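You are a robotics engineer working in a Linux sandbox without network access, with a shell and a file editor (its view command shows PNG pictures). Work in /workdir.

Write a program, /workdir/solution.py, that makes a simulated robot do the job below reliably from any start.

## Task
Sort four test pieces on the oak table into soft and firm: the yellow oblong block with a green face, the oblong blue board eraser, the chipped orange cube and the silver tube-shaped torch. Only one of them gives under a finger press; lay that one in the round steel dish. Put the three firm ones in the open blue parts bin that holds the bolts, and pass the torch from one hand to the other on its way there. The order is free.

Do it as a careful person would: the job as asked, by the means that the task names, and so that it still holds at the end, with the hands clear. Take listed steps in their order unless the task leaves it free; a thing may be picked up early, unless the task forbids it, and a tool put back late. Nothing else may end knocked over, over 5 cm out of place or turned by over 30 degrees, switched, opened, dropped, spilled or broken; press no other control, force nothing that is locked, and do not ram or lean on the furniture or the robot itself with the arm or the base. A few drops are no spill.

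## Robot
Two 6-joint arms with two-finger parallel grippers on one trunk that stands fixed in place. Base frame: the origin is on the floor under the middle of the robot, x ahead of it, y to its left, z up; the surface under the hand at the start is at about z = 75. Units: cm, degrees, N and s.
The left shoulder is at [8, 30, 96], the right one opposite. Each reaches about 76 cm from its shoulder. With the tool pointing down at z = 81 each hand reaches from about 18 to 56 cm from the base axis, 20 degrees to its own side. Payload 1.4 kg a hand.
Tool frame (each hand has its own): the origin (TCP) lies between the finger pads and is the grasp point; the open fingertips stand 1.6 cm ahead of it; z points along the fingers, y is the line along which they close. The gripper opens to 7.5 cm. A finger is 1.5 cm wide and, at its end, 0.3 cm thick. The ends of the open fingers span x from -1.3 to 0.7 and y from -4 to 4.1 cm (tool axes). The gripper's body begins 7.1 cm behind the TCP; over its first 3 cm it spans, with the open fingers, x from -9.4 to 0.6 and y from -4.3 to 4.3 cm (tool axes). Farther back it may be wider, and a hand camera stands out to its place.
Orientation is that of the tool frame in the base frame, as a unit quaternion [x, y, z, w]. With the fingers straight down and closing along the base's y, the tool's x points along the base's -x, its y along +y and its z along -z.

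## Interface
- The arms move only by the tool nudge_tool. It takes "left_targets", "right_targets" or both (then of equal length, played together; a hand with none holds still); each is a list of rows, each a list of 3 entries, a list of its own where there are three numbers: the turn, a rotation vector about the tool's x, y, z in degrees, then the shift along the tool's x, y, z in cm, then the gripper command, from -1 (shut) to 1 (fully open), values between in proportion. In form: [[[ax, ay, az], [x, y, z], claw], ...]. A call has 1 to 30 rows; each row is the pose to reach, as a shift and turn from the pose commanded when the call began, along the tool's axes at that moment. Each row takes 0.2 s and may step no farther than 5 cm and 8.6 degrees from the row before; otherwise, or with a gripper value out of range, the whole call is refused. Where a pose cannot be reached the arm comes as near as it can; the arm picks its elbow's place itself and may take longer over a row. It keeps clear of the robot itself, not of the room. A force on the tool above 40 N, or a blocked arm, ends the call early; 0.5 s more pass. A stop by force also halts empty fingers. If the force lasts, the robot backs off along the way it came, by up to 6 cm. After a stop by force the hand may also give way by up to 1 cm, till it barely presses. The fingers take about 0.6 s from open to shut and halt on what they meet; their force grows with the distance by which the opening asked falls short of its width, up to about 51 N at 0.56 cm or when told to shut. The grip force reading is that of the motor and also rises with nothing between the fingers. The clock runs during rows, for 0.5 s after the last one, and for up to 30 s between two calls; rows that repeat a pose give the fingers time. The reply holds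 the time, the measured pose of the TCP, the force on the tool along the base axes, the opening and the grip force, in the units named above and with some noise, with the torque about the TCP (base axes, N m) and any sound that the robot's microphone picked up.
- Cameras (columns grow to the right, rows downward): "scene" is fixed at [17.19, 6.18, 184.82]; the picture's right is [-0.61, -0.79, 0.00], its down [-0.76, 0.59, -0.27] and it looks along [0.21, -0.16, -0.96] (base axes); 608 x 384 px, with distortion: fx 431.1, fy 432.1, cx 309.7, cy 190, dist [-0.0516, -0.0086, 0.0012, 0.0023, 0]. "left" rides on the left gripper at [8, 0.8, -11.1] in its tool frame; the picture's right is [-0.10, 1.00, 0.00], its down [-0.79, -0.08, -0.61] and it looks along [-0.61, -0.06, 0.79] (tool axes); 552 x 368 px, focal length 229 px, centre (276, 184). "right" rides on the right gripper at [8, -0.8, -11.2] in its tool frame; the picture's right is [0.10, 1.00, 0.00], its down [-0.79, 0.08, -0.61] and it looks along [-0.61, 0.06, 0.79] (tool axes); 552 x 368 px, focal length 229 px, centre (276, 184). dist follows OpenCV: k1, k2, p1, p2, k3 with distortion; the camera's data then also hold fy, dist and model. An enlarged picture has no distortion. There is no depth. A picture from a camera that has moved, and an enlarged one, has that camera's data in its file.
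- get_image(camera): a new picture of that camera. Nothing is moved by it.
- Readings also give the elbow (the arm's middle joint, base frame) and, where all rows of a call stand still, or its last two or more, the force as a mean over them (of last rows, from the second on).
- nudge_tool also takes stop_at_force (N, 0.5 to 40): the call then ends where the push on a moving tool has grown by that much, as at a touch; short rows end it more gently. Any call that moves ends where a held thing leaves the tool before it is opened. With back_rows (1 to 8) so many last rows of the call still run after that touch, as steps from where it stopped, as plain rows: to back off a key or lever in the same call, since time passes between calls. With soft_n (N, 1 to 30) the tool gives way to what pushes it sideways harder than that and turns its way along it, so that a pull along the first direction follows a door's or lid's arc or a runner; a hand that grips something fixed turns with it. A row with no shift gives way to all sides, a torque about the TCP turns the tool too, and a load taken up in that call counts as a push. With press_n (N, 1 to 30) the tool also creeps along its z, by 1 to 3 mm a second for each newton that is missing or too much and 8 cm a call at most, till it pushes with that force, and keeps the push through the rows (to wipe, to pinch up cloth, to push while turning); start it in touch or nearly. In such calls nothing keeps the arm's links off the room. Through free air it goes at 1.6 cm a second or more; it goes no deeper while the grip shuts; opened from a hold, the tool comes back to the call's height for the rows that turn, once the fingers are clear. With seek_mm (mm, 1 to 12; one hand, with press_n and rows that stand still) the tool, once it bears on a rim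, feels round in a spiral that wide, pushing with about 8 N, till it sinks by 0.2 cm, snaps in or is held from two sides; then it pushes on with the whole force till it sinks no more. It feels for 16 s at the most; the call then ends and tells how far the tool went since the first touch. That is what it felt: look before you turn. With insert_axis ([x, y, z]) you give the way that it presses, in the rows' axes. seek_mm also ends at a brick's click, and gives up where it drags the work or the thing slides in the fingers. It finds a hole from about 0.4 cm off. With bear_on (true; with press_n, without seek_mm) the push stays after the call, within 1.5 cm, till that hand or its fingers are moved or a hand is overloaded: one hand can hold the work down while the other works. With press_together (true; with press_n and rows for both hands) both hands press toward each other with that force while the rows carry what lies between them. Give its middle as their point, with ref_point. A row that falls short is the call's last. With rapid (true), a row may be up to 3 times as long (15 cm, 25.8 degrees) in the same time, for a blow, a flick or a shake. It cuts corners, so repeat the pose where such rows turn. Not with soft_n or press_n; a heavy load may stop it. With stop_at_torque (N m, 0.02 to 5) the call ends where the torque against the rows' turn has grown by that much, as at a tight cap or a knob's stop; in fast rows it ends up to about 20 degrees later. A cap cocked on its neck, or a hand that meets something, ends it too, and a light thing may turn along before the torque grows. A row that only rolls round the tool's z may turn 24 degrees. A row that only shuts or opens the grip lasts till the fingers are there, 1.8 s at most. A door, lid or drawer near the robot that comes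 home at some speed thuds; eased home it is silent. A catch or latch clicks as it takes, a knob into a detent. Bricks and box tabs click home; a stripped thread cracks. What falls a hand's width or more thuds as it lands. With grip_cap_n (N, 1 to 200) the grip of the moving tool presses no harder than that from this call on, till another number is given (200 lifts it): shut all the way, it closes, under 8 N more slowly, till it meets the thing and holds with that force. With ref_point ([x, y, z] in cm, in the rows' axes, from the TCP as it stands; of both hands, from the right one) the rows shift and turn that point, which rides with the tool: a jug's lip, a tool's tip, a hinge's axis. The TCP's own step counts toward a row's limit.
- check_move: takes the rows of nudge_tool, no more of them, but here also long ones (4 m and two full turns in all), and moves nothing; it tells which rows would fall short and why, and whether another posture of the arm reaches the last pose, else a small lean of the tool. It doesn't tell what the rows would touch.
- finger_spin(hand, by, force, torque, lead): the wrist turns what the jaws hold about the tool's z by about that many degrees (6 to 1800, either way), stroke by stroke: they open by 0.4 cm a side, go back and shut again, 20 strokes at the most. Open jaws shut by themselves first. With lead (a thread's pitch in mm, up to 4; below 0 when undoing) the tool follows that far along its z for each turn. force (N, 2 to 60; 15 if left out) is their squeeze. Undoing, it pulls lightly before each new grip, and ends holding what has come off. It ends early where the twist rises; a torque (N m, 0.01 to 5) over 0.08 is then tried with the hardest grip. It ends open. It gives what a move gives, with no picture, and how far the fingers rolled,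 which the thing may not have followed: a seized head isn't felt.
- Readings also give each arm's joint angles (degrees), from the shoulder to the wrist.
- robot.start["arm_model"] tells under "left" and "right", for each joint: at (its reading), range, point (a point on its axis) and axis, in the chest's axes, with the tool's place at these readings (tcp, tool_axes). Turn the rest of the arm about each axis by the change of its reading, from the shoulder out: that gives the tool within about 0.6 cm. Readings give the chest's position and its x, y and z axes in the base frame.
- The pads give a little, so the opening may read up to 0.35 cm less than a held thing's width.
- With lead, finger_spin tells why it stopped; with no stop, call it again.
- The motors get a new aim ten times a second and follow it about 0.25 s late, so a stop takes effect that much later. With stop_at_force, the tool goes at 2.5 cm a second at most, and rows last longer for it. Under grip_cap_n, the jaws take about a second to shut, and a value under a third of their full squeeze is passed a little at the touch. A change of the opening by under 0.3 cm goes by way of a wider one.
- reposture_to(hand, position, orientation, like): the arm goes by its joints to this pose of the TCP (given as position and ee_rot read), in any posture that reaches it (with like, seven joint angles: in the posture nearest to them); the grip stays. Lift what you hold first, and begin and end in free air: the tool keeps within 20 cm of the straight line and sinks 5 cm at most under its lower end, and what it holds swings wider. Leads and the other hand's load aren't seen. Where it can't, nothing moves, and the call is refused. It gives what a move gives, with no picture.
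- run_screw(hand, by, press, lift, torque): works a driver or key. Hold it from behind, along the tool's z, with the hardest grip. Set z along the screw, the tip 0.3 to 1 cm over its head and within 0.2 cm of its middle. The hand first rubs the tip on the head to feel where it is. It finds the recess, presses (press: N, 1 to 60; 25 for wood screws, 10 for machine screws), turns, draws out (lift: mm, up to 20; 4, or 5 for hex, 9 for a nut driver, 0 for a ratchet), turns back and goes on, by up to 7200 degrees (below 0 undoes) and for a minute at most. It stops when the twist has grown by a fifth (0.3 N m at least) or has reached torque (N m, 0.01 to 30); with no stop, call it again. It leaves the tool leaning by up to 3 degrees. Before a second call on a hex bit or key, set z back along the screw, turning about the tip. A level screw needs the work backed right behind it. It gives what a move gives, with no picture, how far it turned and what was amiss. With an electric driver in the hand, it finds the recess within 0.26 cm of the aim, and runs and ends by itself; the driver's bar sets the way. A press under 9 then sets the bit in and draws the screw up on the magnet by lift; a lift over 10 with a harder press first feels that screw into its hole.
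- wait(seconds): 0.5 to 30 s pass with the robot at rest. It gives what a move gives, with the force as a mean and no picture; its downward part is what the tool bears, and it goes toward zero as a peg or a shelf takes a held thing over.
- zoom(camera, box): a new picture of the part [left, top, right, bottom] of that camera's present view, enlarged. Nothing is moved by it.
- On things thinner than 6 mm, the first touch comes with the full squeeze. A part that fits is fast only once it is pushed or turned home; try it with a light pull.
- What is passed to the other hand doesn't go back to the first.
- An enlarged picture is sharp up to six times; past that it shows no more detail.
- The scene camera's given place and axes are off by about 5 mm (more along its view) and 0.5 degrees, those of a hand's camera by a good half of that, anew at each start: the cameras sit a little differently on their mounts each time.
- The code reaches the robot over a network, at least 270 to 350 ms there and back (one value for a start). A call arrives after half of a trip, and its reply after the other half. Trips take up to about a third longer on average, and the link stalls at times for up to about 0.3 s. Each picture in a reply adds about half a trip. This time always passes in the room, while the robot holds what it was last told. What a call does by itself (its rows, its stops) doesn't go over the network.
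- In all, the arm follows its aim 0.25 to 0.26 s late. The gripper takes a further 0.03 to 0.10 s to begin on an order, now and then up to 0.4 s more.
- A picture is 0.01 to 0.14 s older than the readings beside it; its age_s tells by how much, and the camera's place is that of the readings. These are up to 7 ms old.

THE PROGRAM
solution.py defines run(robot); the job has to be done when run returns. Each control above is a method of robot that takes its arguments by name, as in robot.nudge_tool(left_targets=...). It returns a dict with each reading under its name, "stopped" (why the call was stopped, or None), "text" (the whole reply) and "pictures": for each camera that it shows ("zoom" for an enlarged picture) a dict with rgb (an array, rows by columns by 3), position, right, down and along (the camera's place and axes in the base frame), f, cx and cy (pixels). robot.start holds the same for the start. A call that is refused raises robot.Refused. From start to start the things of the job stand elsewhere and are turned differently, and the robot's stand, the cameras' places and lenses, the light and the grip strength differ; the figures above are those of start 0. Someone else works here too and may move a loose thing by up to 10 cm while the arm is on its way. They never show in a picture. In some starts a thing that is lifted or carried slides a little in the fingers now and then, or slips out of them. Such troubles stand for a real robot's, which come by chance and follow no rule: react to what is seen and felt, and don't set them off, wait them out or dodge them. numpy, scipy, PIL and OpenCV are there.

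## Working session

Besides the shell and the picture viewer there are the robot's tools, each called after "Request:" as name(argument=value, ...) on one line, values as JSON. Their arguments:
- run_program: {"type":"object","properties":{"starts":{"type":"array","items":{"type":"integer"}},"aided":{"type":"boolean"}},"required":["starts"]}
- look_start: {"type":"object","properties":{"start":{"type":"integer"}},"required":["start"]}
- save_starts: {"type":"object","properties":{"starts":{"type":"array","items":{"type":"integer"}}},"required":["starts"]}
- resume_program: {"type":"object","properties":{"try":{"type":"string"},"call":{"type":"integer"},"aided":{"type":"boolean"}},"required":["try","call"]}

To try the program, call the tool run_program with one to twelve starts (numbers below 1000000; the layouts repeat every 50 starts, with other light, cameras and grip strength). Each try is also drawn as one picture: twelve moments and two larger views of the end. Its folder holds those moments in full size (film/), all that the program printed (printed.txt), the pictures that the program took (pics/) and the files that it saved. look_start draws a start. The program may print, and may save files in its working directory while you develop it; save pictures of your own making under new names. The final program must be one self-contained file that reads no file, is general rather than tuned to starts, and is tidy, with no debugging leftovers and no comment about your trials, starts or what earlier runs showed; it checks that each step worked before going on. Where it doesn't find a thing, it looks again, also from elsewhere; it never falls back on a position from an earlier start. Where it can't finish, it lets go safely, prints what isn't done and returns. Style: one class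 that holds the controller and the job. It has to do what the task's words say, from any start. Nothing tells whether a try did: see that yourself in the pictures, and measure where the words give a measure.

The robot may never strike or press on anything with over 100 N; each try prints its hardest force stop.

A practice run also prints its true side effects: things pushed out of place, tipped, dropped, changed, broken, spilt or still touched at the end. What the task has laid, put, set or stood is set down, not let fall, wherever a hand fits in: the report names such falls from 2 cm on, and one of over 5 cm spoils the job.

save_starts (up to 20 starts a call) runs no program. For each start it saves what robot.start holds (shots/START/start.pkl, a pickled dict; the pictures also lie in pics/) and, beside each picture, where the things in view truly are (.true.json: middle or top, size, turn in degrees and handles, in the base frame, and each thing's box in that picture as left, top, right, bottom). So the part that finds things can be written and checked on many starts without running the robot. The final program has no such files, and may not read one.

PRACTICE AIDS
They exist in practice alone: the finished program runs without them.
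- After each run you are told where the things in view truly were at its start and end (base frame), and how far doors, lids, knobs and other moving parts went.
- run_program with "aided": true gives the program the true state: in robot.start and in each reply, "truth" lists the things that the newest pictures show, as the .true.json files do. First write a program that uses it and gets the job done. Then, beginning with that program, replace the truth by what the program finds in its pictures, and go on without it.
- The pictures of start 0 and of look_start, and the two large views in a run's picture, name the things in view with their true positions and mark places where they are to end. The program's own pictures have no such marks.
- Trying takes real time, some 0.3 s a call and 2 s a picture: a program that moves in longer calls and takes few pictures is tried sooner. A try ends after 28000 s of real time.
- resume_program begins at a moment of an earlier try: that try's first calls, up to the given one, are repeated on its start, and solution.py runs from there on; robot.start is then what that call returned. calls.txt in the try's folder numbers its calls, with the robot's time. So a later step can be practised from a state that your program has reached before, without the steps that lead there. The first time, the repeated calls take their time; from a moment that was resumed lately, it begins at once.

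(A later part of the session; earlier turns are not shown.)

Request:
run_program(starts=[1,2,15,16,17,18,19,53], aided=true)

```text
start 1: the program ran to its end; ended at 376 s after 189 calls; force stops 0; side effects: none; picture: runs/013_start1/film.png
truly, at the start (base frame, cm): sponge middle [32.7, -18.5, 76.6]; parts dish top [55.8, -17.8, 76.4], turned 67.0 degrees; torch middle [51.2, 18.6, 77.2], turned -143.0 degrees; blue parts bin top [55.0, 3.0, 75.2], turned -90.0 degrees; board eraser middle [38.5, 9.2, 76.5], turned 99.0 degrees; chipped orange cube middle [31.1, -1.5, 76.5], turned -117.0 degrees; hex key middle [54.5, 39.0, 75.2], turned -86.0 degrees; steel parts dish middle [55.8, -17.8, 77.1], turned 67.0 degrees; bolt middle [50.4, 3.0, 76.2], turned -90.0 degrees; green practice cube middle [54.3, 49.7, 76.8], turned -88.0 degrees; bolt middle [53.6, 3.0, 76.2], turned -90.0 degrees; blue parts bin middle [55.0, 3.0, 79.5], turned -90.0 degrees; turntable power switch middle [35.2, -50.0, 82.3], turned to 0.0 degrees (shut 0.0, open 60.0); blue practice cube middle [54.3, 53.5, 76.8], turned -90.0 degrees; bolt middle [56.8, 3.0, 76.2], turned -90.0 degrees; cube tray middle [56.2, 53.5, 75.8], turned -90.0 degrees
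truly, at the end (base frame, cm): sponge middle [55.5, -17.7, 78.0]; parts dish top [55.8, -17.8, 76.4], turned 67.0 degrees; torch middle [55.3, 7.4, 76.9], turned -4.0 degrees; blue parts bin top [55.0, 3.0, 75.2], turned -90.0 degrees; board eraser middle [55.5, 1.0, 77.9], turned -179.0 degrees; chipped orange cube middle [48.4, 2.2, 76.8], turned 1.0 degrees; turntable mode switch middle [35.2, -55.5, 82.3], turned to 0.0 degrees (shut 0.0, open 60.0); turntable power switch middle [35.2, -50.0, 82.3], turned to 0.0 degrees (shut 0.0, open 60.0); turntable speed switch middle [35.2, -61.0, 82.3], turned to 0.0 degrees (shut 0.0, open 60.0); turntable reset button middle [35.2, -66.5, 81.7], slid to -0.0 (shut 0.0, open 0.3); turntable start button middle [35.2, -72.0, 81.7], slid to -0.0 (shut 0.0, open 0.3); turntable disc middle [49.5, -61.0, 82.2], turned to 0.0 degrees (shut 0.0, open 360.0); blue practice cube middle [54.3, 53.5, 76.8], turned -90.0 degrees; green practice cube middle [54.3, 49.7, 76.8], turned -88.0 degrees; red practice cube middle [54.3, 57.3, 76.8], turned -92.0 degrees
truly, parts that move: turntable power switch turns from 0 (shut) to 60 (open) degrees: 0 at the start, 0 to 0 on the way, 0 at the end; turntable mode switch turns from 0 (shut) to 60 (open) degrees: 0 at the start, 0 to 0 on the way, 0 at the end; turntable speed switch turns from 0 (shut) to 60 (open) degrees: 0 at the start, 0 to 0 on the way, 0 at the end; turntable reset button slides from 0 (shut) to 3 (open) mm: -0 at the start, -0 to -0 on the way, -0 at the end; turntable start button slides from 0 (shut) to 3 (open) mm: -0 at the start, -0 to -0 on the way, -0 at the end; turntable disc turns from 0 (shut) to 360 (open) degrees: 0 at the start, 0 to 0 on the way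, 0 at the end; laptop enter key slides from 0 (shut) to 1 (open) mm: -0 at the start, -0 to -0 on the way, -0 at the end; top pedestal drawer slides from 0 (shut) to 455 (open) mm: 0 at the start, 0 to 0 on the way, 0 at the end
All four pieces are sorted.

start 2: the program ran to its end; ended at 401 s after 209 calls; force stops 0; side effects: none; picture: runs/013_start2/film.png
truly, at the start (base frame, cm): sponge middle [34.5, -13.1, 76.6]; parts dish top [72.4, -12.8, 76.4], turned 116.0 degrees; torch middle [37.7, 27.6, 77.2], turned 36.0 degrees; blue parts bin top [60.0, 8.0, 75.2], turned -90.0 degrees; board eraser middle [44.2, 2.8, 76.5], turned -86.0 degrees; chipped orange cube middle [37.4, 2.7, 76.5], turned 46.0 degrees; bolt middle [55.4, 8.0, 76.2], turned -90.0 degrees; bolt middle [58.6, 8.0, 76.2], turned -90.0 degrees; blue parts bin middle [60.0, 8.0, 79.5], turned -90.0 degrees; turntable power switch middle [40.2, -45.0, 82.3], turned to 0.0 degrees (shut 0.0, open 60.0); bolt middle [61.8, 8.0, 76.2], turned -90.0 degrees
truly, at the end (base frame, cm): sponge middle [72.7, -12.7, 78.0]; parts dish top [72.4, -12.8, 76.4], turned 116.0 degrees; torch middle [60.4, 12.8, 76.9], turned -4.0 degrees; blue parts bin top [60.0, 8.0, 75.2], turned -90.0 degrees; board eraser middle [61.1, 6.6, 77.9], turned 5.0 degrees; chipped orange cube middle [52.9, 7.0, 76.8], turned 180.0 degrees; turntable speed switch middle [40.2, -56.0, 82.3], turned to 0.0 degrees (shut 0.0, open 60.0); turntable mode switch middle [40.2, -50.5, 82.3], turned to 0.0 degrees (shut 0.0, open 60.0); turntable reset button middle [40.2, -61.5, 81.7], slid to -0.0 (shut 0.0, open 0.3); turntable power switch middle [40.2, -45.0, 82.3], turned to 0.0 degrees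 (shut 0.0, open 60.0); turntable start button middle [40.2, -67.0, 81.7], slid to -0.0 (shut 0.0, open 0.3); turntable disc middle [54.5, -56.0, 82.2], turned to 0.0 degrees (shut 0.0, open 360.0)
truly, parts that move: turntable power switch turns from 0 (shut) to 60 (open) degrees: 0 at the start, 0 to 0 on the way, 0 at the end; turntable speed switch turns from 0 (shut) to 60 (open) degrees: 0 at the start, 0 to 0 on the way, 0 at the end; turntable mode switch turns from 0 (shut) to 60 (open) degrees: 0 at the start, 0 to 0 on the way, 0 at the end; turntable reset button slides from 0 (shut) to 3 (open) mm: -0 at the start, -0 to -0 on the way, -0 at the end; turntable start button slides from 0 (shut) to 3 (open) mm: -0 at the start, -0 to -0 on the way, -0 at the end; turntable disc turns from 0 (shut) to 360 (open) degrees: 0 at the start, 0 to 0 on the way, 0 at the end; laptop lid turns from 0 (shut) to 113 (open) degrees: 113.1 at the start, 113.1 to 113.1 on the way, 113.1 at the end; laptop enter key slides from 0 (shut) to 1 (open) mm: -0 at the start, -0 to -0 on the way, -0 at the end
All four pieces are sorted.

start 15: the program ran to its end; ended at 383 s after 201 calls; force stops 0; side effects: none; picture: runs/013_start15/film.png
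truly, at the start (base frame, cm): sponge middle [32.7, -33.8, 76.6]; parts dish top [57.4, -21.9, 76.4], turned 115.0 degrees; torch middle [50.0, 20.8, 77.2], turned 124.0 degrees; blue parts bin top [55.0, -2.0, 75.2], turned -90.0 degrees; board eraser middle [29.2, 1.6, 76.5], turned 76.0 degrees; chipped orange cube middle [39.3, -6.4, 76.5], turned -50.0 degrees; turntable power switch middle [35.2, -55.0, 82.3], turned to 0.0 degrees (shut 0.0, open 60.0); turntable mode switch middle [35.2, -60.5, 82.3], turned to 0.0 degrees (shut 0.0, open 60.0); turntable speed switch middle [35.2, -66.0, 82.3], turned to 0.0 degrees (shut 0.0, open 60.0); turntable reset button middle [35.2, -71.5, 81.7], slid to -0.0 (shut 0.0, open 0.3); hex key middle [54.5, 34.0, 75.2], turned -86.0 degrees; turntable start button middle [35.2, -77.0, 81.7], slid to -0.0 (shut 0.0, open 0.3); turntable disc middle [49.5, -66.0, 82.2], turned to 0.0 degrees (shut 0.0, open 360.0); green practice cube middle [54.3, 44.7, 76.8], turned -88.0 degrees; blue practice cube middle [54.3, 48.5, 76.8], turned -90.0 degrees; red practice cube middle [54.3, 52.3, 76.8], turned -92.0 degrees
truly, at the end (base frame, cm): sponge middle [57.3, -21.5, 78.0]; parts dish top [57.4, -21.9, 76.4], turned 115.0 degrees; torch middle [55.2, 2.3, 77.1], turned 0.0 degrees; blue parts bin top [55.0, -1.9, 75.2], turned -89.0 degrees; board eraser middle [57.0, -2.8, 78.2], turned 169.0 degrees; chipped orange cube middle [47.6, -3.0, 76.8], turned -179.0 degrees; turntable power switch middle [35.2, -55.0, 82.3], turned to 0.0 degrees (shut 0.0, open 60.0); turntable mode switch middle [35.2, -60.5, 82.3], turned to 0.0 degrees (shut 0.0, open 60.0); turntable speed switch middle [35.2, -66.0, 82.3], turned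 to 0.0 degrees (shut 0.0, open 60.0); turntable reset button middle [35.2, -71.5, 81.7], slid to -0.0 (shut 0.0, open 0.3); turntable start button middle [35.2, -77.0, 81.7], slid to -0.0 (shut 0.0, open 0.3); turntable disc middle [49.5, -66.0, 82.2], turned to 0.0 degrees (shut 0.0, open 360.0); red practice cube middle [54.3, 52.3, 76.8], turned -92.0 degrees; blue practice cube middle [54.3, 48.5, 76.8], turned -90.0 degrees; green practice cube middle [54.3, 44.7, 76.8], turned -88.0 degrees
truly, parts that move: turntable power switch turns from 0 (shut) to 60 (open) degrees: 0 at the start, 0 to 0 on the way, 0 at the end; turntable mode switch turns from 0 (shut) to 60 (open) degrees: 0 at the start, 0 to 0 on the way, 0 at the end; turntable speed switch turns from 0 (shut) to 60 (open) degrees: 0 at the start, 0 to 0 on the way, 0 at the end; turntable reset button slides from 0 (shut) to 3 (open) mm: -0 at the start, -0 to -0 on the way, -0 at the end; turntable start button slides from 0 (shut) to 3 (open) mm: -0 at the start, -0 to -0 on the way, -0 at the end; turntable disc turns from 0 (shut) to 360 (open) degrees: 0 at the start, 0 to 0 on the way, 0 at the end; laptop enter key slides from 0 (shut) to 1 (open) mm: -0 at the start, -0 to -0 on the way, -0 at the end
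All four pieces are sorted.

start 16: the program ran to its end; ended at 570 s after 291 calls; force stops 0; side effects: none; picture: runs/013_start16/film.png
truly, at the start (base frame, cm): sponge middle [35.6, -30.0, 76.6]; parts dish top [57.3, -24.8, 76.4], turned 83.0 degrees; torch middle [52.2, 24.0, 77.2], turned -101.0 degrees; blue parts bin top [60.0, -2.0, 75.2], turned -90.0 degrees; board eraser middle [40.9, 7.0, 76.5], turned 19.0 degrees; chipped orange cube middle [40.6, -12.2, 76.5], turned 127.0 degrees; steel parts dish middle [57.3, -24.8, 77.1], turned 83.0 degrees; turntable power switch middle [40.2, -55.0, 82.3], turned to 0.0 degrees (shut 0.0, open 60.0); hex key middle [59.5, 34.0, 75.2], turned -86.0 degrees; bolt middle [55.4, -2.0, 76.2], turned -90.0 degrees; green practice cube middle [59.3, 44.7, 76.8], turned -88.0 degrees; blue practice cube middle [59.3, 48.5, 76.8], turned -90.0 degrees; bolt middle [58.6, -2.0, 76.2], turned -90.0 degrees; blue parts bin middle [60.0, -2.0, 79.5], turned -90.0 degrees; turntable mode switch middle [40.2, -60.5, 82.3], turned to 0.0 degrees (shut 0.0, open 60.0); red practice cube middle [59.3, 52.3, 76.8], turned -92.0 degrees
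truly, at the end (base frame, cm): sponge middle [57.5, -24.6, 78.0]; parts dish top [57.3, -24.8, 76.4], turned 83.0 degrees; torch middle [60.5, 2.5, 76.9], turned 0.0 degrees; blue parts bin top [60.0, -1.8, 75.2], turned -90.0 degrees; board eraser middle [59.3, -3.5, 78.7], turned 2.0 degrees; chipped orange cube middle [54.0, -3.1, 76.8], turned -178.0 degrees; turntable power switch middle [40.2, -55.0, 82.3], turned to 0.0 degrees (shut 0.0, open 60.0); turntable mode switch middle [40.2, -60.5, 82.3], turned to 0.0 degrees (shut 0.0, open 60.0); turntable speed switch middle [40.2, -66.0, 82.3], turned to 0.0 degrees (shut 0.0, open 60.0); turntable reset button middle [40.2, -71.5, 81.7], slid to -0.0 (shut 0.0, open 0.3); turntable start button middle [40.2, -77.0, 81.7], slid to -0.0 (shut 0.0, open 0.3); turntable disc middle [54.5, -66.0, 82.2], turned to 0.0 degrees (shut 0.0, open 360.0)
truly, parts that move: turntable power switch turns from 0 (shut) to 60 (open) degrees: 0 at the start, 0 to 0 on the way, 0 at the end; turntable mode switch turns from 0 (shut) to 60 (open) degrees: 0 at the start, 0 to 0 on the way, 0 at the end; turntable speed switch turns from 0 (shut) to 60 (open) degrees: 0 at the start, 0 to 0 on the way, 0 at the end; turntable reset button slides from 0 (shut) to 3 (open) mm: -0 at the start, -0 to -0 on the way, -0 at the end; turntable start button slides from 0 (shut) to 3 (open) mm: -0 at the start, -0 to -0 on the way, -0 at the end; turntable disc turns from 0 (shut) to 360 (open) degrees: 0 at the start, 0 to 0 on the way, 0 at the end; yellow box stop release knob turns from 0 (shut) to 40 (open) degrees: -0 at the start, -0 to -0 on the way, -0 at the end
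Trying again: the torch has slipped out of the left hand.
Trying again: the torch has slipped out of the left hand.
Trying again: the torch has slipped out of the left hand.
All four pieces are sorted.

start 17: the program ran to its end; ended at 397 s after 198 calls; force stops 0; side effects: none; picture: runs/013_start17/film.png
truly, at the start (base frame, cm): sponge middle [29.6, -22.7, 76.6]; parts dish top [57.0, -20.8, 76.4], turned -121.0 degrees; torch middle [42.8, 21.9, 77.2], turned -36.0 degrees; blue parts bin top [55.0, 3.0, 75.2], turned -90.0 degrees; board eraser middle [37.2, 5.1, 76.5], turned -88.0 degrees; chipped orange cube middle [38.0, -13.2, 76.5], turned 115.0 degrees; hex key middle [54.5, 39.0, 75.2], turned -86.0 degrees; steel parts dish middle [57.0, -20.8, 77.1], turned -121.0 degrees; bolt middle [50.4, 3.0, 76.2], turned -90.0 degrees; green practice cube middle [54.3, 49.7, 76.8], turned -88.0 degrees; turntable power switch middle [35.2, -50.0, 82.3], turned to 0.0 degrees (shut 0.0, open 60.0); bolt middle [53.6, 3.0, 76.2], turned -90.0 degrees; blue parts bin middle [55.0, 3.0, 79.5], turned -90.0 degrees; blue practice cube middle [54.3, 53.5, 76.8], turned -90.0 degrees; bolt middle [56.8, 3.0, 76.2], turned -90.0 degrees; cube tray middle [56.2, 53.5, 75.8], turned -90.0 degrees
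truly, at the end (base frame, cm): sponge middle [57.4, -20.5, 78.0]; parts dish top [57.0, -20.8, 76.4], turned -121.0 degrees; torch middle [55.5, 5.0, 78.6], turned -22.0 degrees; blue parts bin top [55.0, 3.0, 75.2], turned -90.0 degrees; board eraser middle [54.6, -1.8, 78.3], turned 0.0 degrees; chipped orange cube middle [47.0, 2.4, 76.8], turned 86.0 degrees; turntable mode switch middle [35.2, -55.5, 82.3], turned to 0.0 degrees (shut 0.0, open 60.0); turntable speed switch middle [35.2, -61.0, 82.3], turned to 0.0 degrees (shut 0.0, open 60.0); turntable power switch middle [35.2, -50.0, 82.3], turned to 0.0 degrees (shut 0.0, open 60.0); turntable reset button middle [35.2, -66.5, 81.7], slid to -0.0 (shut 0.0, open 0.3); turntable start button middle [35.2, -72.0, 81.7], slid to -0.0 (shut 0.0, open 0.3); turntable disc middle [49.5, -61.0, 82.2], turned to 0.0 degrees (shut 0.0, open 360.0); blue practice cube middle [54.3, 53.5, 76.8], turned -90.0 degrees; green practice cube middle [54.3, 49.7, 76.8], turned -88.0 degrees; red practice cube middle [54.3, 57.3, 76.8], turned -92.0 degrees; cube tray middle [56.2, 53.5, 75.8], turned -90.0 degrees
truly, parts that move: turntable power switch turns from 0 (shut) to 60 (open) degrees: 0 at the start, 0 to 0 on the way, 0 at the end; turntable speed switch turns from 0 (shut) to 60 (open) degrees: 0 at the start, 0 to 0 on the way, 0 at the end; turntable reset button slides from 0 (shut) to 3 (open) mm: -0 at the start, -0 to -0 on the way, -0 at the end; turntable start button slides from 0 (shut) to 3 (open) mm: -0 at the start, -0 to -0 on the way, -0 at the end; turntable disc turns from 0 (shut) to 360 (open) degrees: 0 at the start, 0 to 0 on the way, 0 at the end; turntable mode switch turns from 0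 (shut) to 60 (open) degrees: 0 at the start, 0 to 0 on the way, 0 at the end; laptop enter key slides from 0 (shut) to 1 (open) mm: -0 at the start, -0 to -0 on the way, -0 at the end; laptop lid turns from 0 (shut) to 113 (open) degrees: 113.1 at the start, 113.1 to 113.1 on the way, 113.1 at the end
Trying again: the cube is not where it was.
All four pieces are sorted.

start 18: the program ran to its end; ended at 502 s after 271 calls; force stops 0; side effects: none; picture: runs/013_start18/film.png
truly, at the start (base frame, cm): sponge middle [47.6, -13.3, 76.6]; parts dish top [64.5, -20.4, 76.4], turned -147.0 degrees; torch middle [45.7, 30.0, 77.2], turned 82.0 degrees; blue parts bin top [60.0, 3.0, 75.2], turned -90.0 degrees; board eraser middle [39.4, 12.8, 76.5], turned 28.0 degrees; chipped orange cube middle [39.0, -0.2, 76.5], turned 9.0 degrees; turntable power switch middle [40.2, -50.0, 82.3], turned to 0.0 degrees (shut 0.0, open 60.0); turntable mode switch middle [40.2, -55.5, 82.3], turned to 0.0 degrees (shut 0.0, open 60.0); steel parts dish middle [64.5, -20.4, 77.1], turned -147.0 degrees; turntable disc middle [54.5, -61.0, 82.2], turned to 0.0 degrees (shut 0.0, open 360.0); bolt middle [55.4, 3.0, 76.2], turned -90.0 degrees; bolt middle [58.6, 3.0, 76.2], turned -90.0 degrees; blue parts bin middle [60.0, 3.0, 79.5], turned -90.0 degrees; bolt middle [61.8, 3.0, 76.2], turned -90.0 degrees; bolt middle [65.0, 3.0, 76.2], turned -90.0 degrees
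truly, at the end (base frame, cm): sponge middle [64.6, -20.5, 78.0]; parts dish top [64.5, -20.4, 76.4], turned -147.0 degrees; torch middle [60.2, 7.4, 76.9], turned -2.0 degrees; blue parts bin top [60.0, 3.1, 75.2], turned -90.0 degrees; board eraser middle [58.4, 2.1, 78.8], turned -7.0 degrees; chipped orange cube middle [52.0, 2.3, 76.8], turned -38.0 degrees; turntable mode switch middle [40.2, -55.5, 82.3], turned to 0.0 degrees (shut 0.0, open 60.0); turntable power switch middle [40.2, -50.0, 82.3], turned to 0.0 degrees (shut 0.0, open 60.0); turntable speed switch middle [40.2, -61.0, 82.3], turned to 0.0 degrees (shut 0.0, open 60.0); turntable reset button middle [40.2, -66.5, 81.7], slid to -0.0 (shut 0.0, open 0.3); turntable disc middle [54.5, -61.0, 82.2], turned to 0.0 degrees (shut 0.0, open 360.0)
truly, parts that move: turntable power switch turns from 0 (shut) to 60 (open) degrees: 0 at the start, 0 to 0 on the way, 0 at the end; turntable mode switch turns from 0 (shut) to 60 (open) degrees: 0 at the start, 0 to 0 on the way, 0 at the end; turntable disc turns from 0 (shut) to 360 (open) degrees: 0 at the start, 0 to 0 on the way, 0 at the end; mouse wheel turns from 0 (shut) to 360 (open) degrees: -0 at the start, -0 to -0 on the way, -0 at the end; laptop lid turns from 0 (shut) to 113 (open) degrees: 113.1 at the start, 113.1 to 113.1 on the way, 113.1 at the end; laptop enter key slides from 0 (shut) to 1 (open) mm: -0 at the start, -0 to -0 on the way, -0 at the end; turntable speed switch turns from 0 (shut) to 60 (open) degrees: 0 at the start, 0 to 0 on the way, 0 at the end; turntable start button slides from 0 (shut) to 3 (open) mm: -0 at the start, -0 to -0 on the way, -0 at the end
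Trying again: the cube met something on its way down.
Not sorted: cube.

start 19: the program ran to its end; ended at 368 s after 196 calls; force stops 0; side effects: none; picture: runs/013_start19/film.png
truly, at the start (base frame, cm): sponge middle [36.8, -15.2, 76.6]; parts dish top [67.6, -24.7, 76.4], turned 171.0 degrees; torch middle [45.1, 31.5, 77.2], turned 174.0 degrees; blue parts bin top [60.0, 3.0, 75.2], turned -90.0 degrees; board eraser middle [37.2, 10.0, 76.5], turned -77.0 degrees; chipped orange cube middle [35.0, -2.3, 76.5], turned -165.0 degrees; bolt middle [55.4, 3.0, 76.2], turned -90.0 degrees; bolt middle [58.6, 3.0, 76.2], turned -90.0 degrees
truly, at the end (base frame, cm): sponge middle [68.2, -24.4, 78.0]; parts dish top [67.6, -24.7, 76.4], turned 171.0 degrees; torch middle [61.0, 7.6, 76.8], turned -178.0 degrees; blue parts bin top [60.1, 3.1, 75.2], turned -90.0 degrees; board eraser middle [61.7, 2.0, 77.9], turned 0.0 degrees; chipped orange cube middle [53.1, 1.4, 76.8], turned 179.0 degrees; turntable mode switch middle [40.2, -55.5, 82.3], turned to 0.0 degrees (shut 0.0, open 60.0); turntable power switch middle [40.2, -50.0, 82.3], turned to 0.0 degrees (shut 0.0, open 60.0); turntable speed switch middle [40.2, -61.0, 82.3], turned to 0.0 degrees (shut 0.0, open 60.0); turntable reset button middle [40.2, -66.5, 81.7], slid to -0.0 (shut 0.0, open 0.3); turntable disc middle [54.5, -61.0, 82.2], turned to 0.0 degrees (shut 0.0, open 360.0)
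truly, parts that move: turntable mode switch turns from 0 (shut) to 60 (open) degrees: 0 at the start, 0 to 0 on the way, 0 at the end; turntable power switch turns from 0 (shut) to 60 (open) degrees: 0 at the start, 0 to 0 on the way, 0 at the end; turntable speed switch turns from 0 (shut) to 60 (open) degrees: 0 at the start, 0 to 0 on the way, 0 at the end; turntable reset button slides from 0 (shut) to 3 (open) mm: -0 at the start, -0 to -0 on the way, -0 at the end; turntable disc turns from 0 (shut) to 360 (open) degrees: 0 at the start, 0 to 0 on the way, 0 at the end; laptop enter key slides from 0 (shut) to 1 (open) mm: -0 at the start, -0 to -0 on the way, -0 at the end; laptop lid turns from 0 (shut) to 113 (open) degrees: 113.1 at the start, 113.1 to 113.1 on the way, 113.1 at the end
All four pieces are sorted.

start 53: the program ran to its end; ended at 424 s after 222 calls; force stops 0; side effects: none; picture: runs/013_start53/film.png
truly, at the start (base frame, cm): sponge middle [32.0, -11.6, 76.6]; parts dish top [59.7, -22.2, 76.4], turned -63.0 degrees; torch middle [49.0, 29.4, 77.2], turned -1.0 degrees; blue parts bin top [55.0, 3.0, 75.2], turned -90.0 degrees; board eraser middle [35.3, 14.0, 76.5], turned -135.0 degrees; chipped orange cube middle [43.9, -7.8, 76.5], turned -165.0 degrees; bolt middle [50.4, 3.0, 76.2], turned -90.0 degrees; bolt middle [53.6, 3.0, 76.2], turned -90.0 degrees; blue parts bin middle [55.0, 3.0, 79.5], turned -90.0 degrees; bolt middle [56.8, 3.0, 76.2], turned -90.0 degrees; turntable power switch middle [35.2, -50.0, 82.3], turned to 0.0 degrees (shut 0.0, open 60.0); bolt middle [60.0, 3.0, 76.2], turned -90.0 degrees; steel parts dish middle [59.7, -22.2, 77.1], turned -63.0 degrees
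truly, at the end (base frame, cm): sponge middle [59.8, -21.9, 78.0]; parts dish top [59.7, -22.2, 76.4], turned -63.0 degrees; torch middle [55.5, 7.8, 76.9], turned -2.0 degrees; blue parts bin top [54.9, 3.3, 75.2], turned -91.0 degrees; board eraser middle [56.5, 2.9, 78.2], turned 178.0 degrees; chipped orange cube middle [47.1, 2.9, 76.8], turned 94.0 degrees; turntable power switch middle [35.2, -50.0, 82.3], turned to 0.0 degrees (shut 0.0, open 60.0); turntable mode switch middle [35.2, -55.5, 82.3], turned to 0.0 degrees (shut 0.0, open 60.0); turntable speed switch middle [35.2, -61.0, 82.3], turned to 0.0 degrees (shut 0.0, open 60.0); turntable reset button middle [35.2, -66.5, 81.7], slid to -0.0 (shut 0.0, open 0.3); turntable start button middle [35.2, -72.0, 81.7], slid to -0.0 (shut 0.0, open 0.3); turntable disc middle [49.5, -61.0, 82.2], turned to 0.0 degrees (shut 0.0, open 360.0); blue practice cube middle [54.3, 53.5, 76.8], turned -90.0 degrees; red practice cube middle [54.3, 57.3, 76.8], turned -92.0 degrees; green practice cube middle [54.3, 49.7, 76.8], turned -88.0 degrees
truly, parts that move: turntable power switch turns from 0 (shut) to 60 (open) degrees: 0 at the start, 0 to 0 on the way, 0 at the end; turntable mode switch turns from 0 (shut) to 60 (open) degrees: 0 at the start, 0 to 0 on the way, 0 at the end; turntable speed switch turns from 0 (shut) to 60 (open) degrees: 0 at the start, 0 to 0 on the way, 0 at the end; turntable reset button slides from 0 (shut) to 3 (open) mm: -0 at the start, -0 to -0 on the way, -0 at the end; turntable start button slides from 0 (shut) to 3 (open) mm: -0 at the start, -0 to -0 on the way, -0 at the end; turntable disc turns from 0 (shut) to 360 (open) degrees: 0 at the start, 0 to 0 on the way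, 0 at the end; laptop lid turns from 0 (shut) to 113 (open) degrees: 113.1 at the start, 113.1 to 113.1 on the way, 113.1 at the end; laptop enter key slides from 0 (shut) to 1 (open) mm: -0 at the start, -0 to -0 on the way, -0 at the end
Trying again: the torch is not where it was.
Trying again: right hand out of reach, approached as far as the arm can.
Not sorted: torch.
```

```bash
cd /workdir; sed -i "s/| cut -c1-200/| grep -v 'stops so far' | cut -c1-170/" dev/L; grep -n "pick\|lay \|hand_over\|PRINT" runs/013_start16/log.txt | cut -c1-120; dev/L 013_start16 84 150 | grep -v "  *dish\|sponge\| bin \| cube\|eraser"
```

```text
14:  7    8.1  pick right sponge [0.  0.  0.8]
33: 25   43.1  lay right dish
64: 49   83.0  pick right cube [0.  0.  0.7]
83: 68  118.8  lay right bin
109: 90  154.1  plan_relay torch 8.2 left [-3.5  0.   0.2] [-0.34  0.   -0.94]
110: 90  154.1  pick left torch [-3.5  0.   0.2]
126:103  188.7  PRINT Trying again: the torch has slipped out of the left hand.
138:113  201.4  plan_relay torch 8.2 left [-3.5  0.   0.2] [-0.34  0.   -0.94]
139:113  201.4  pick left torch [-3.5  0.   0.2]
155:125  234.5  PRINT Trying again: the torch has slipped out of the left hand.
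167:135  246.9  plan_relay torch 8.2 left [-3.5  0.   0.2] [-0.34  0.   -0.94]
168:135  246.9  pick left torch [-3.5  0.   0.2]
186:148  281.2  PRINT Trying again: the torch has slipped out of the left hand.
198:158  293.3  plan_relay torch 8.2 left [-3.5  0.   0.2] [-0.34  0.   -0.94]
199:158  293.3  pick left torch [-3.5  0.   0.2]
218:174  328.8  hand_over left
241:202  391.3  lay right bin
272:229  437.4  pick right eraser [-1.7  0.   0.7]
291:245  472.7  lay right bin
336:291  570.3  PRINT All four pieces are sorted.
 84 148.4 survey
 85 154.1 travel r [17.42 -54.48 98.99] miss [0.2 -0.2 -0. -0.2 0.2 -0.] lag [0. 0. 0.] n 1 Fz 2.1
 89 154.1 torch [51.94 23.81 76.94] -101 4.4 0.65 [52.2, 24.0, 77.2] -101.0 0
 90 154.1 fit torch [0. -0. -0. 0.03 -0. 0.6] [0.63]
 90 154.1 plan_relay torch 8.2 left [-3.5 0. 0.2] [-0.34 0. -0.94]
 90 154.1 pick left torch [-3.5 0. 0.2]
 91 168.0 travel l [52.55 27.26 83.96] miss [0.1 0.1 0.3 -0.5 -0.2 -0.] lag [0. 0. 0.] n 1 Fz -0.7
 93 169.3 look l [-0.18 0.02 -0.03 2.6 1.29 -0.45] [121 125] [2, 2]
 93 169.3 fit torch [0.07 0.01 -0. -0.03 -0. -0.6] [0.64]
 94 172.1 glide l [52.58 27.19 80.76] miss [0.1 0.1 0.6 -0.2 -0.7 0.4] lag [0. 0. 0.] n 1 Fz 1.4
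 95 173.5 settle l [52.58 27.19 80.76] miss [-0.1 -0. -0.1 -0.1 0.2 0.] lag [-0.1 -0.1 -0.5] n 1 Fz -0.5
 97 174.8 look l [-0.16 0. 0.03 2.48 1.41 -0.45] [116 119] [2, 3]
 97 174.8 fit torch [0. 0. 0. 0. 0. 0.] [0.65]
 97 174.8 settle l [52.58 27.19 80.76] miss [-0.1 -0. -0.1 -0.2 0.3 -0.1] lag [-0.1 -0.1 -0.5] n 0 Fz 0.5
 98 177.9 glide l [52.58 27.19 76.96] miss [0.3 -0.1 0.2 -0.1 -0.2 -0.1] lag [-0.1 -0.1 -0.5] n 1 Fz 1.6
 99 179.5 settle l [52.58 27.19 76.96] miss [0. -0.1 -0.1 -0.1 -0. -0.] lag [-0.3 -0. -0.7] n 1 Fz 2.5
100 182.3 squeeze l 4 2.98 5.3 [52.51 27.2 76.82] [52.1, 24.0, 77.2] -101.0 0
101 184.2 squeeze l 14 2.96 14.9 [52.51 27.17 76.82] [52.1, 24.0, 77.2] -101.0 0
102 185.8 squeeze l 200 2.94 49.8 [52.5 27.2 76.81] [52.1, 24.0, 77.2] -101.0 0
103 188.7 INHAND l [3.55 0.35 1.94] [3.32 -0. -1.14] 0.0
103 188.7 STOPPED stopped in row 6 (left hand): the held thing left the tool; the commanded pose is now the measured one
103 188.7 PRINT Trying again: the torch has slipped out of the left hand.
103 188.7 recover
105 193.1 open_to l 4.5 4.5 0.1 [51.9 27.2 80.06] [51.1, 24.3, 77.2] -102.0 0
108 201.4 travel l [17.42 54.46 98.99] miss [0.1 0.1 -0. 0.2 0.2 0.3] lag [0. 0. 0.] n 1 Fz 2.8
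108 201.4 survey
112 201.4 torch [50.75 24.12 76.94] -101 4.4 0.65 [51.1, 24.3, 77.2] -102.0 0
113 201.4 fit torch [-0.01 0.06 0. 0. -0. 0.] [0.64]
113 201.4 plan_relay torch 8.2 left [-3.5 0. 0.2] [-0.34 0. -0.94]
113 201.4 pick left torch [-3.5 0. 0.2]
114 214.8 travel l [51.45 27.57 83.96] miss [-0. 0.1 0.2 -0.7 -0.3 -0.3] lag [0. 0. 0.] n 1 Fz -0.7
116 216.2 look l [-0.2 0.06 0. 2.58 1.29 -0.46] [108 111] [2, 4]
116 216.2 fit torch [0.19 -0.03 -0.01 -0.03 -0. -0.6] [0.64]
117 218.9 glide l [51.43 27.38 80.76] miss [0.2 0. 0.7 -0.3 -0.8 -0.] lag [0. 0. 0.] n 1 Fz 2.1
118 220.3 settle l [51.43 27.38 80.76] miss [0.1 0. 0.1 -0.1 -0.2 -0.] lag [-0.2 -0. -0.5] n 1 Fz 0.8
120 221.7 look l [-0.19 0.01 0.05 2.62 1.31 -0.44] [121 124] [2, 5]
120 221.7 fit torch [-0. 0. -0. 0. -0. 0.] [0.68]
120 221.7 settle l [51.43 27.38 80.76] miss [0.1 -0. 0.1 -0.1 -0.2 -0.] lag [-0.2 -0. -0.5] n 0 Fz 1.2
121 224.8 glide l [51.43 27.38 76.96] miss [0.1 -0. 0.2 -0.1 -0.2 -0.] lag [-0.2 -0. -0.5] n 1 Fz 2.0
121 224.8 settle l [51.43 27.38 76.96] miss [0.1 -0. 0.2 -0.1 -0.2 -0.] lag [-0.2 -0. -0.5] n 0 Fz 2.0
122 228.2 squeeze l 4 2.98 5.6 [51.41 27.42 76.89] [51.0, 24.3, 77.2] -101.0 0
123 230.0 squeeze l 14 2.96 15.1 [51.41 27.38 76.89] [51.0, 24.3, 77.2] -101.0 0
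124 231.5 squeeze l 200 2.94 49.2 [51.41 27.41 76.89] [51.0, 24.3, 77.2] -101.0 0
125 234.5 INHAND l [3.46 0.17 1.99] [3.37 -0. -1.08] 0.0
125 234.5 STOPPED stopped in row 6 (left hand): the held thing left the tool; the commanded pose is now the measured one
125 234.5 PRINT Trying again: the torch has slipped out of the left hand.
125 234.5 recover
127 239.0 open_to l 4.5 4.5 0.0 [51.01 27.44 80.11] [50.4, 24.6, 77.2] -103.0 0
130 246.9 travel l [17.42 54.46 98.99] miss [0.1 0.1 -0.1 0.1 0.2 0.2] lag [0. 0. 0.] n 1 Fz 0.5
130 246.9 survey
134 246.9 torch [50.06 24.37 76.94] -102 4.4 0.66 [50.4, 24.6, 77.2] -103.0 0
135 246.9 fit torch [-0.06 -0.01 0. 0.03 -0. 0.6] [0.65]
135 246.9 plan_relay torch 8.2 left [-3.5 0. 0.2] [-0.34 0. -0.94]
135 246.9 pick left torch [-3.5 0. 0.2]
136 260.3 travel l [50.78 27.86 83.96] miss [-0. 0. 0.3 -0.3 -0.1 0.] lag [0. 0. 0.] n 1 Fz 0.1
138 261.7 look l [-0.22 0.05 0.02 2.62 1.26 -0.44] [110 111] [2, 6]
138 261.7 fit torch [0.13 0.03 -0.01 -0.03 -0. -0.6] [0.64]
139 264.4 glide l [50.82 27.72 80.76] miss [0.3 0.1 0.6 -0.3 -0.6 0.4] lag [0. 0. 0.] n 1 Fz 0.8
140 265.8 settle l [50.82 27.72 80.76] miss [0.2 0.1 0.2 -0.3 -0.5 0.3] lag [-0.2 -0.1 -0.5] n 1 Fz 2.0
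142 267.2 look l [-0.21 0.01 0.07 2.66 1.26 -0.39] [116 116] [2, 7]
142 267.2 fit torch [-0. 0. 0. 0. -0. -0.] [0.66]
142 267.2 settle l [50.82 27.72 80.76] miss [0.2 0. 0.3 -0.2 -0.5 0.3] lag [-0.2 -0.1 -0.5] n 0 Fz 1.4
143 270.3 glide l [50.82 27.72 76.96] miss [0.1 -0.1 0.2 -0.2 -0.4 0.3] lag [-0.2 -0.1 -0.5] n 1 Fz 1.4
143 270.3 settle l [50.82 27.72 76.96] miss [0.1 -0.1 0.2 -0.2 -0.4 0.3] lag [-0.2 -0.1 -0.5] n 0 Fz 1.4
144 273.1 squeeze l 4 2.98 4.6 [50.81 27.67 76.84] [50.3, 24.6, 77.2] -103.0 0
145 275.0 squeeze l 14 2.96 14.6 [50.84 27.68 76.85] [50.4, 24.6, 77.2] -103.0 0
146 276.5 squeeze l 200 2.92 49.9 [50.84 27.66 76.85] [50.4, 24.6, 77.2] -103.0 0
147 278.6 INHAND l [2.67 0.03 -1.14] [3.28 -0. -1.08] 2.92
147 278.6 glide l [50.82 27.72 81.46] miss [-0.9 -0. -1.9 0. 2.4 0.1] lag [-0.2 -0.1 -0.5] n 1 Fz -3.6 [49.4, 24.7, 79.9] -103.0 3
148 281.2 INHAND l [3.56 0.64 3.74] [3.28 -0. -1.08] 0.0
148 281.2 STOPPED stopped in row 4 (left hand): the held thing left the tool; the commanded pose is now the measured one
148 281.2 PRINT Trying again: the torch has slipped out of the left hand.
148 281.2 recover
150 285.8 open_to l 4.5 4.5 0.0 [51.12 27.78 81.85] [50.2, 25.5, 77.2] -107.0 0
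```

View /workdir/runs/013_start16/film.png

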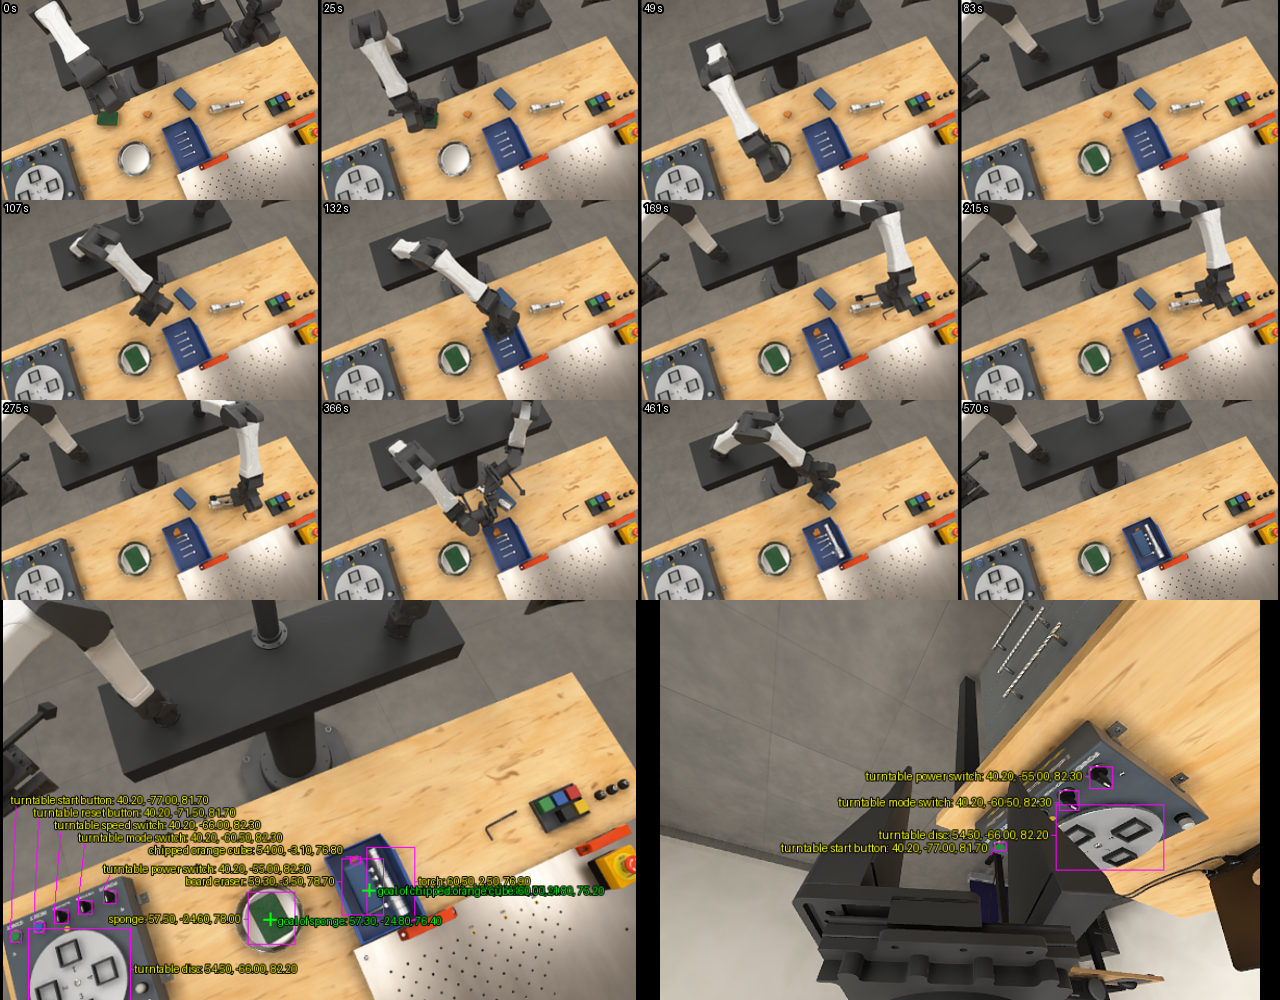

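```bash
cd /workdir; dev/L 013_start18 66 112 | grep -v "  *dish\|sponge\|eraser\|INHAND"; echo; dev/L 013_start18 205 300 | grep -v "INHAND\|glide\|dish\|sponge"
```

```text
 67 118.1 look l [-0.6 0.13 -0.11 -3.97 -1.09 4.89] [114 120] [3, 2]
 67 118.1 fit cube [0. 0. 0. 0. 0. 1.2] [0.86]
 69 121.9 settle l [38.81 -0.06 81.] miss [-0. 0.1 -0.2 0.2 0.1 0.3] lag [-0. -0.1 -0.3] n 2 Fz 0.4
 70 124.1 glide l [38.81 -0.06 77.2] miss [0.2 -0.3 0.4 -0.2 -0.6 0.3] lag [-0. -0.1 -0.3] n 1 Fz 3.2
 71 125.6 settle l [38.81 -0.06 77.2] miss [0.1 -0.1 -0.1 -0.1 -0.2 0.3] lag [-0.2 0.1 -0.6] n 1 Fz 1.0
 72 128.9 squeeze l 4 2.99 6.0 [38.76 -0.05 76.92] [39.0, -0.3, 76.5] 10.0 0
 73 130.8 squeeze l 14 2.94 14.8 [38.73 -0.09 76.92] [39.0, -0.3, 76.5] 10.0 0
 74 132.3 squeeze l 200 2.92 53.0 [38.76 -0.07 76.92] [39.0, -0.3, 76.5] 10.0 0
 75 134.5 glide l [38.81 -0.06 81.7] miss [-0.5 0.5 -1.6 1.2 1.4 -0.1] lag [-0.2 0.1 -0.6] n 1 Fz -2.7 [38.5, 0.2, 79.6] 10.0 2
 76 136.1 settle l [38.81 -0.06 81.7] miss [-0.1 0.1 -0.3 0.5 0.5 0.] lag [0.2 -0.3 0.7] n 1 Fz -2.4 [38.9, -0.2, 81.0] 10.0 1
 78 137.5 look l [-0.72 0.04 -0.16 -3.67 -1.17 5.02] [115 120] [3, 2]
 79 137.5 fit cube [0.09 -0. 0.01 0. 5. 0.] [0.75, 0.0]
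 79 137.5 lay left bin
 80 142.5 travel l [54.54 3.56 86.19] miss [0.1 -0.4 1. -0.4 -0.8 0.3] lag [0.2 -0.3 0.7] n 1 Fz -2.1 [54.8, 2.9, 87.0] -1.0 6
 82 143.8 look l [-0.81 -0.08 -0. -4.44 -0.65 4.] [116 121] [3, 2]
 83 143.8 fit cube [-0.25 0. -0. 0. 2.5 -0.] [0.76, 0.0]
 83 143.8 fit bin [0.25 0.06 -0.25 0. 0. -0.] [0.9]
 84 147.1 settle l [54.54 3.56 86.19] miss [0. -0.2 0.4 -0.6 -0.1 -0.4] lag [0.1 0. -0.1] n 1 Fz 0.4 [54.8, 3.2, 86.3] -1.0 5
 85 149.1 glide l [54.54 3.56 81.69] miss [0.1 -0.3 0.6 -0.7 -0.3 -0.4] lag [0.1 0. -0.1] n 1 Fz 2.4 [55.0, 3.1, 82.0] -1.0 5
 87 150.4 look l [-0.8 -0.1 0.02 -4.41 -0.92 4.08] [127 127] [3, 2]
 88 150.4 fit cube [0.09 -0. -0.01 0. -0.6 -0.] [0.74, 0.0]
 88 150.4 fit bin [0.19 0. -0.19 0. 0. -0.] [0.75]
 89 153.5 settle l [54.54 3.56 81.69] miss [0.1 -0.1 0. -0.2 -0.2 -0.1] lag [0.1 0.2 -0.6] n 1 Fz 1.2 [54.9, 3.4, 81.4] -1.0 5
 90 155.2 glide l [54.54 3.56 80.19] miss [0.1 -0. 0.1 -0.2 -0.2 -0.1] lag [0.1 0.2 -0.6] n 1 Fz 1.4 [54.9, 3.4, 79.9] -1.0 5
 91 156.8 glide l [54.54 3.56 78.79] miss [0. -0. 0. -0.1 -0.1 -0.3] lag [0. 0.3 -0.6] n 1 Fz 1.4 [54.9, 3.4, 78.5] -1.0 5
 92 158.6 glide l [54.54 3.56 77.79] miss [0.5 -0.2 1. -0.2 -1.3 -0.] lag [-0. 0.3 -0.6] n 1 Fz 3.1 [55.4, 3.3, 78.5] -1.0 6
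 92 158.6 lower l [54.54 3.56 77.19] miss [0.5 -0.2 1.6 -0.2 -1.3 -0.] lag [-0. 0.3 -0.6] n 3 Fz 3.1 [55.4, 3.3, 78.5] -1.0 6
 92 158.6 PRINT Trying again: the cube met something on its way down.
 92 158.6 recover
 96 166.0 look l [-0.8 -0.02 -0.08 -4.39 -0.73 4.14] [122 128] [3, 2]
 97 166.0 fit cube [-0.01 0. -0. -0. 1.2 -0.] [0.74, 0.0]
 97 166.0 lay left bin
 98 169.9 travel l [54.75 2.65 86.21] miss [-0.1 0.5 -1.1 0.8 1.5 -0.1] lag [-0. 0.3 -0.6] n 1 Fz -0.7 [55.1, 3.2, 84.7] -1.0 7
100 171.3 look l [-0.67 0.15 -0.12 -4.45 -0.94 4.21] [115 120] [3, 2]
101 171.3 fit cube [-0.3 0. 0.34 0. -11.4 0.] [0.67, 0.0]
101 171.3 fit bin [0.25 0. -0.25 0. 0. -0.] [0.84]
102 175.1 travel l [53.66 2.66 86.04] miss [-0. 0.7 -1.4 1.3 1.1 0.2] lag [-0. 0.3 -0.6] n 1 Fz -2.2 [53.9, 3.2, 84.3] 0.0 5
104 176.5 look l [-0.68 0.19 -0.07 -4.39 -0.96 4.27] [128 130] [3, 2]
105 176.5 fit cube [0.18 0. -0.35 -0. 10.6 -0.] [0.74, 0.0]
105 176.5 fit bin [0.25 0.06 -0.25 0. 0. -0.] [0.78]
106 180.5 travel l [54.81 2.65 86.18] miss [-0.2 0.3 -0.4 0.3 0.7 0.6] lag [-0. 0.3 -0.6] n 1 Fz 0.0 [54.8, 2.6, 85.4] 0.0 7
108 181.8 look l [-0.81 -0.04 -0.03 -4.56 -1.03 4.03] [121 124] [3, 2]
109 181.8 fit cube [-0.15 0. 0.11 -0. -0.1 -0.] [0.72, 0.0]
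109 181.8 fit bin [0.19 0. -0.25 0. 0. -0.] [0.86]
109 181.8 settle l [54.81 2.65 86.18] miss [-0.3 0.1 -0.4 0.2 0.6 0.2] lag [-0. 0.3 -0.6] n 0 Fz 0.5 [54.8, 2.6, 85.4] 0.0 7
110 185.5 glide l [54.81 2.65 81.68] miss [0. -0. 0.2 -0. -0.1 0.2] lag [-0. 0.3 -0.6] n 1 Fz 0.4 [55.2, 2.4, 81.5] 0.0 7
112 186.9 look l [-0.79 -0.08 -0.02 -4.56 -1.13 3.94] [102 102] [3, 2]

206 374.1 look l [-0.57 -0.09 0.08 -4.44 -2.21 3.86] [108 118] [6, 6]
206 374.1 fit eraser [0.75 0.3 0. 0. 0. -0.1] [0.73]
207 376.4 settle l [37.83 12.37 81.] miss [-0. 0. 0.1 0.3 -0.1 -0.2] lag [0.1 -0. -0.1] n 1 Fz 0.9
209 380.1 settle l [37.83 12.37 77.2] miss [0. -0.1 0.1 -0.3 -0.2 -0.3] lag [-0.2 0.1 -0.4] n 1 Fz 1.2
210 383.5 squeeze l 4 4.99 6.1 [37.85 12.33 77.18] [39.4, 12.8, 76.5] 28.0 0
211 385.3 squeeze l 14 4.97 15.6 [37.85 12.33 77.18] [39.4, 12.8, 76.5] 28.0 0
212 386.4 squeeze l 200 4.92 53.1 [37.86 12.33 77.18] [39.4, 12.8, 76.5] 28.0 0
214 389.9 settle l [37.83 12.37 81.7] miss [-0. 0.1 -0.2 0.2 0.6 0.1] lag [0.4 -0.3 0.5] n 1 Fz -3.9 [39.2, 12.9, 80.7] 28.0 1
216 391.3 look l [-0.46 -0.12 -0.05 -4.01 -2.37 4.38] [115 118] [6, 6]
217 391.3 fit eraser [-0.41 -0. 0.19 0. 1.8 -0.] [0.65, 0.31]
217 391.3 lay left bin
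218 397.4 travel l [55.27 2.18 89.72] miss [0. -0.3 0.5 -0.5 -0.1 0.] lag [0.4 -0.3 0.5] n 1 Fz -2.4 [56.5, 1.7, 89.9] -2.0 5
220 398.8 look l [-0.93 -0.34 -0.04 -4.83 -0.89 3.64] [98 104] [6, 6]
221 398.8 fit eraser [0.06 0. -0.2 -0. 0.6 0.] [0.63, 0.86]
221 398.8 fit bin [0.19 -0.06 -0.25 0. 0. -0.] [0.81]
222 402.0 settle l [55.27 2.18 89.72] miss [0.1 -0.2 0.4 -0.5 -0.2 -0.2] lag [0.3 -0. 0.1] n 1 Fz 0.7 [57.1, 2.0, 89.7] -2.0 7
225 405.4 look l [-0.85 -0.13 -0.03 -5.2 -1.02 3.1] [86 86] [6, 6]
226 405.4 fit eraser [0.09 0. -0.07 -0. -1.2 -0.] [0.64, 0.86]
226 405.4 fit bin [0.25 0.06 -0.25 0. 0. -0.] [0.78]
227 408.3 settle l [55.27 2.18 85.22] miss [-0. 0.2 -0.2 0.3 0.1 -0.3] lag [0.1 0.2 -0.5] n 1 Fz -0.1 [57.0, 2.4, 84.6] -1.0 6
232 417.1 lower l [55.27 2.18 80.72] miss [0.4 -0.2 0.1 -0.6 -1.1 0.2] lag [-0. 0.1 -0.5] n 5 Fz 4.9 [57.5, 2.0, 80.5] -1.0 8
233 420.1 open_to l 5.9 5.87 0.1 [55.52 2.18 79.95] [58.4, 2.0, 78.8] -6.0 14
234 423.1 survey
235 429.1 travel l [17.41 54.48 99.] miss [0.3 0.2 -0. 0.4 0.2 0.] lag [0. 0. 0.] n 1 Fz 0.5
240 437.8 travel l [39.83 42.32 99.] miss [-0.1 0.2 -0.1 -0.4 0.5 0.4] lag [0. 0. 0.] n 1 Fz 1.9
242 439.1 look l [-0.47 0.11 0.16 -4.65 -3.88 2.88] [91 113] [6, 7]
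243 443.4 travel l [36.91 21.73 99.] miss [0.2 0. -0. 0.1 -0.1 0.1] lag [0. 0. 0.] n 1 Fz 1.7
245 444.7 look l [-0.8 0.02 0.08 -5.17 -0.81 3.56] [109 113] [6, 8]
246 449.0 travel l [27.8 -1.12 99.] miss [-0.1 0.4 -0.2 0.6 0.3 0.4] lag [0. 0. 0.] n 1 Fz -1.8
248 450.4 look l [-1.25 0.23 0.01 -3.28 2.57 4.06] [124 126] [6, 9]
249 454.7 travel l [50.23 -0.96 99.] miss [-0.3 -0.1 0.2 -0.1 -0.1 -0.2] lag [0. 0. 0.] n 1 Fz -2.0
251 456.1 look l [-1.4 0.02 -0.03 -4.81 1.43 3.15] [121 123] [6, 10]
252 460.9 travel l [60. 30.01 99.] miss [-0.1 -0.3 0.3 0.3 -0.3 -0.4] lag [0. 0. 0.] n 1 Fz 1.2
254 462.2 look l [-1.4 0.02 -0.03 -4.81 1.43 3.15] 0 [7, 10]
255 467.7 travel l [17.41 54.48 99.] miss [0.2 0.2 0. 0.1 0. -0.6] lag [0. 0. 0.] n 1 Fz 1.1
256 471.2 travel r [39.83 -42.3 99.] miss [-0. -0.2 -0.1 0.3 0.6 -0.1] lag [0. 0. 0.] n 1 Fz 0.6
258 472.5 look r [-0.5 0.02 -0.7 -0.2 1.07 -0.53] [109 114] [2, 4]
259 476.7 travel r [36.91 -21.71 99.] miss [0.3 -0. 0.3 0.3 -0.4 -0.1] lag [0. 0. 0.] n 1 Fz 1.6
261 478.0 look r [-0.4 0.02 -0.43 -1.48 0.51 -0.92] [106 119] [2, 4]
262 482.4 travel r [27.8 1.14 99.] miss [-0.1 -0.4 -0.2 -0.4 0.6 -0.4] lag [0. 0. 0.] n 1 Fz -2.3
264 483.7 look r [0.04 -0.21 -0.43 -2.3 -0.63 -1.21] [126 130] [2, 4]
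265 488.1 travel r [50.23 0.98 99.] miss [-0.2 0.1 0.4 0.4 -0.8 0.3] lag [0. 0. 0.] n 1 Fz -1.0
267 489.5 look r [-0.24 -0.04 -0.43 -2.08 0.37 -0.69] [124 124] [2, 4]
268 494.3 travel r [60. -29.99 99.] miss [-0.1 0.2 0.4 -0. -0.4 0.3] lag [0. 0. 0.] n 1 Fz 0.5
270 495.6 look r [-0.4 0.41 -0.58 -1.2 1.17 -0.75] [112 115] [2, 4]
271 501.5 travel r [17.41 -54.46 99.] miss [0.2 -0.2 -0.1 -0.1 -0.1 0.2] lag [0. 0. 0.] n 1 Fz 1.2
271 501.5 bin [59.81 3.13 79.5] -1 14.0 0.65 [60.0, 3.1, 79.5] -90.0 0
271 501.5 eraser [58.44 2.75 76.8] -11 5.0 0.8 bin [58.4, 2.1, 78.8] -7.0 14
271 501.5 torch [59.82 6.56 77.24] -2 4.4 0.5 bin [60.2, 7.4, 76.9] -2.0 143
271 501.5 PRINT Not sorted: cube.
271 501.5 real 1158
```

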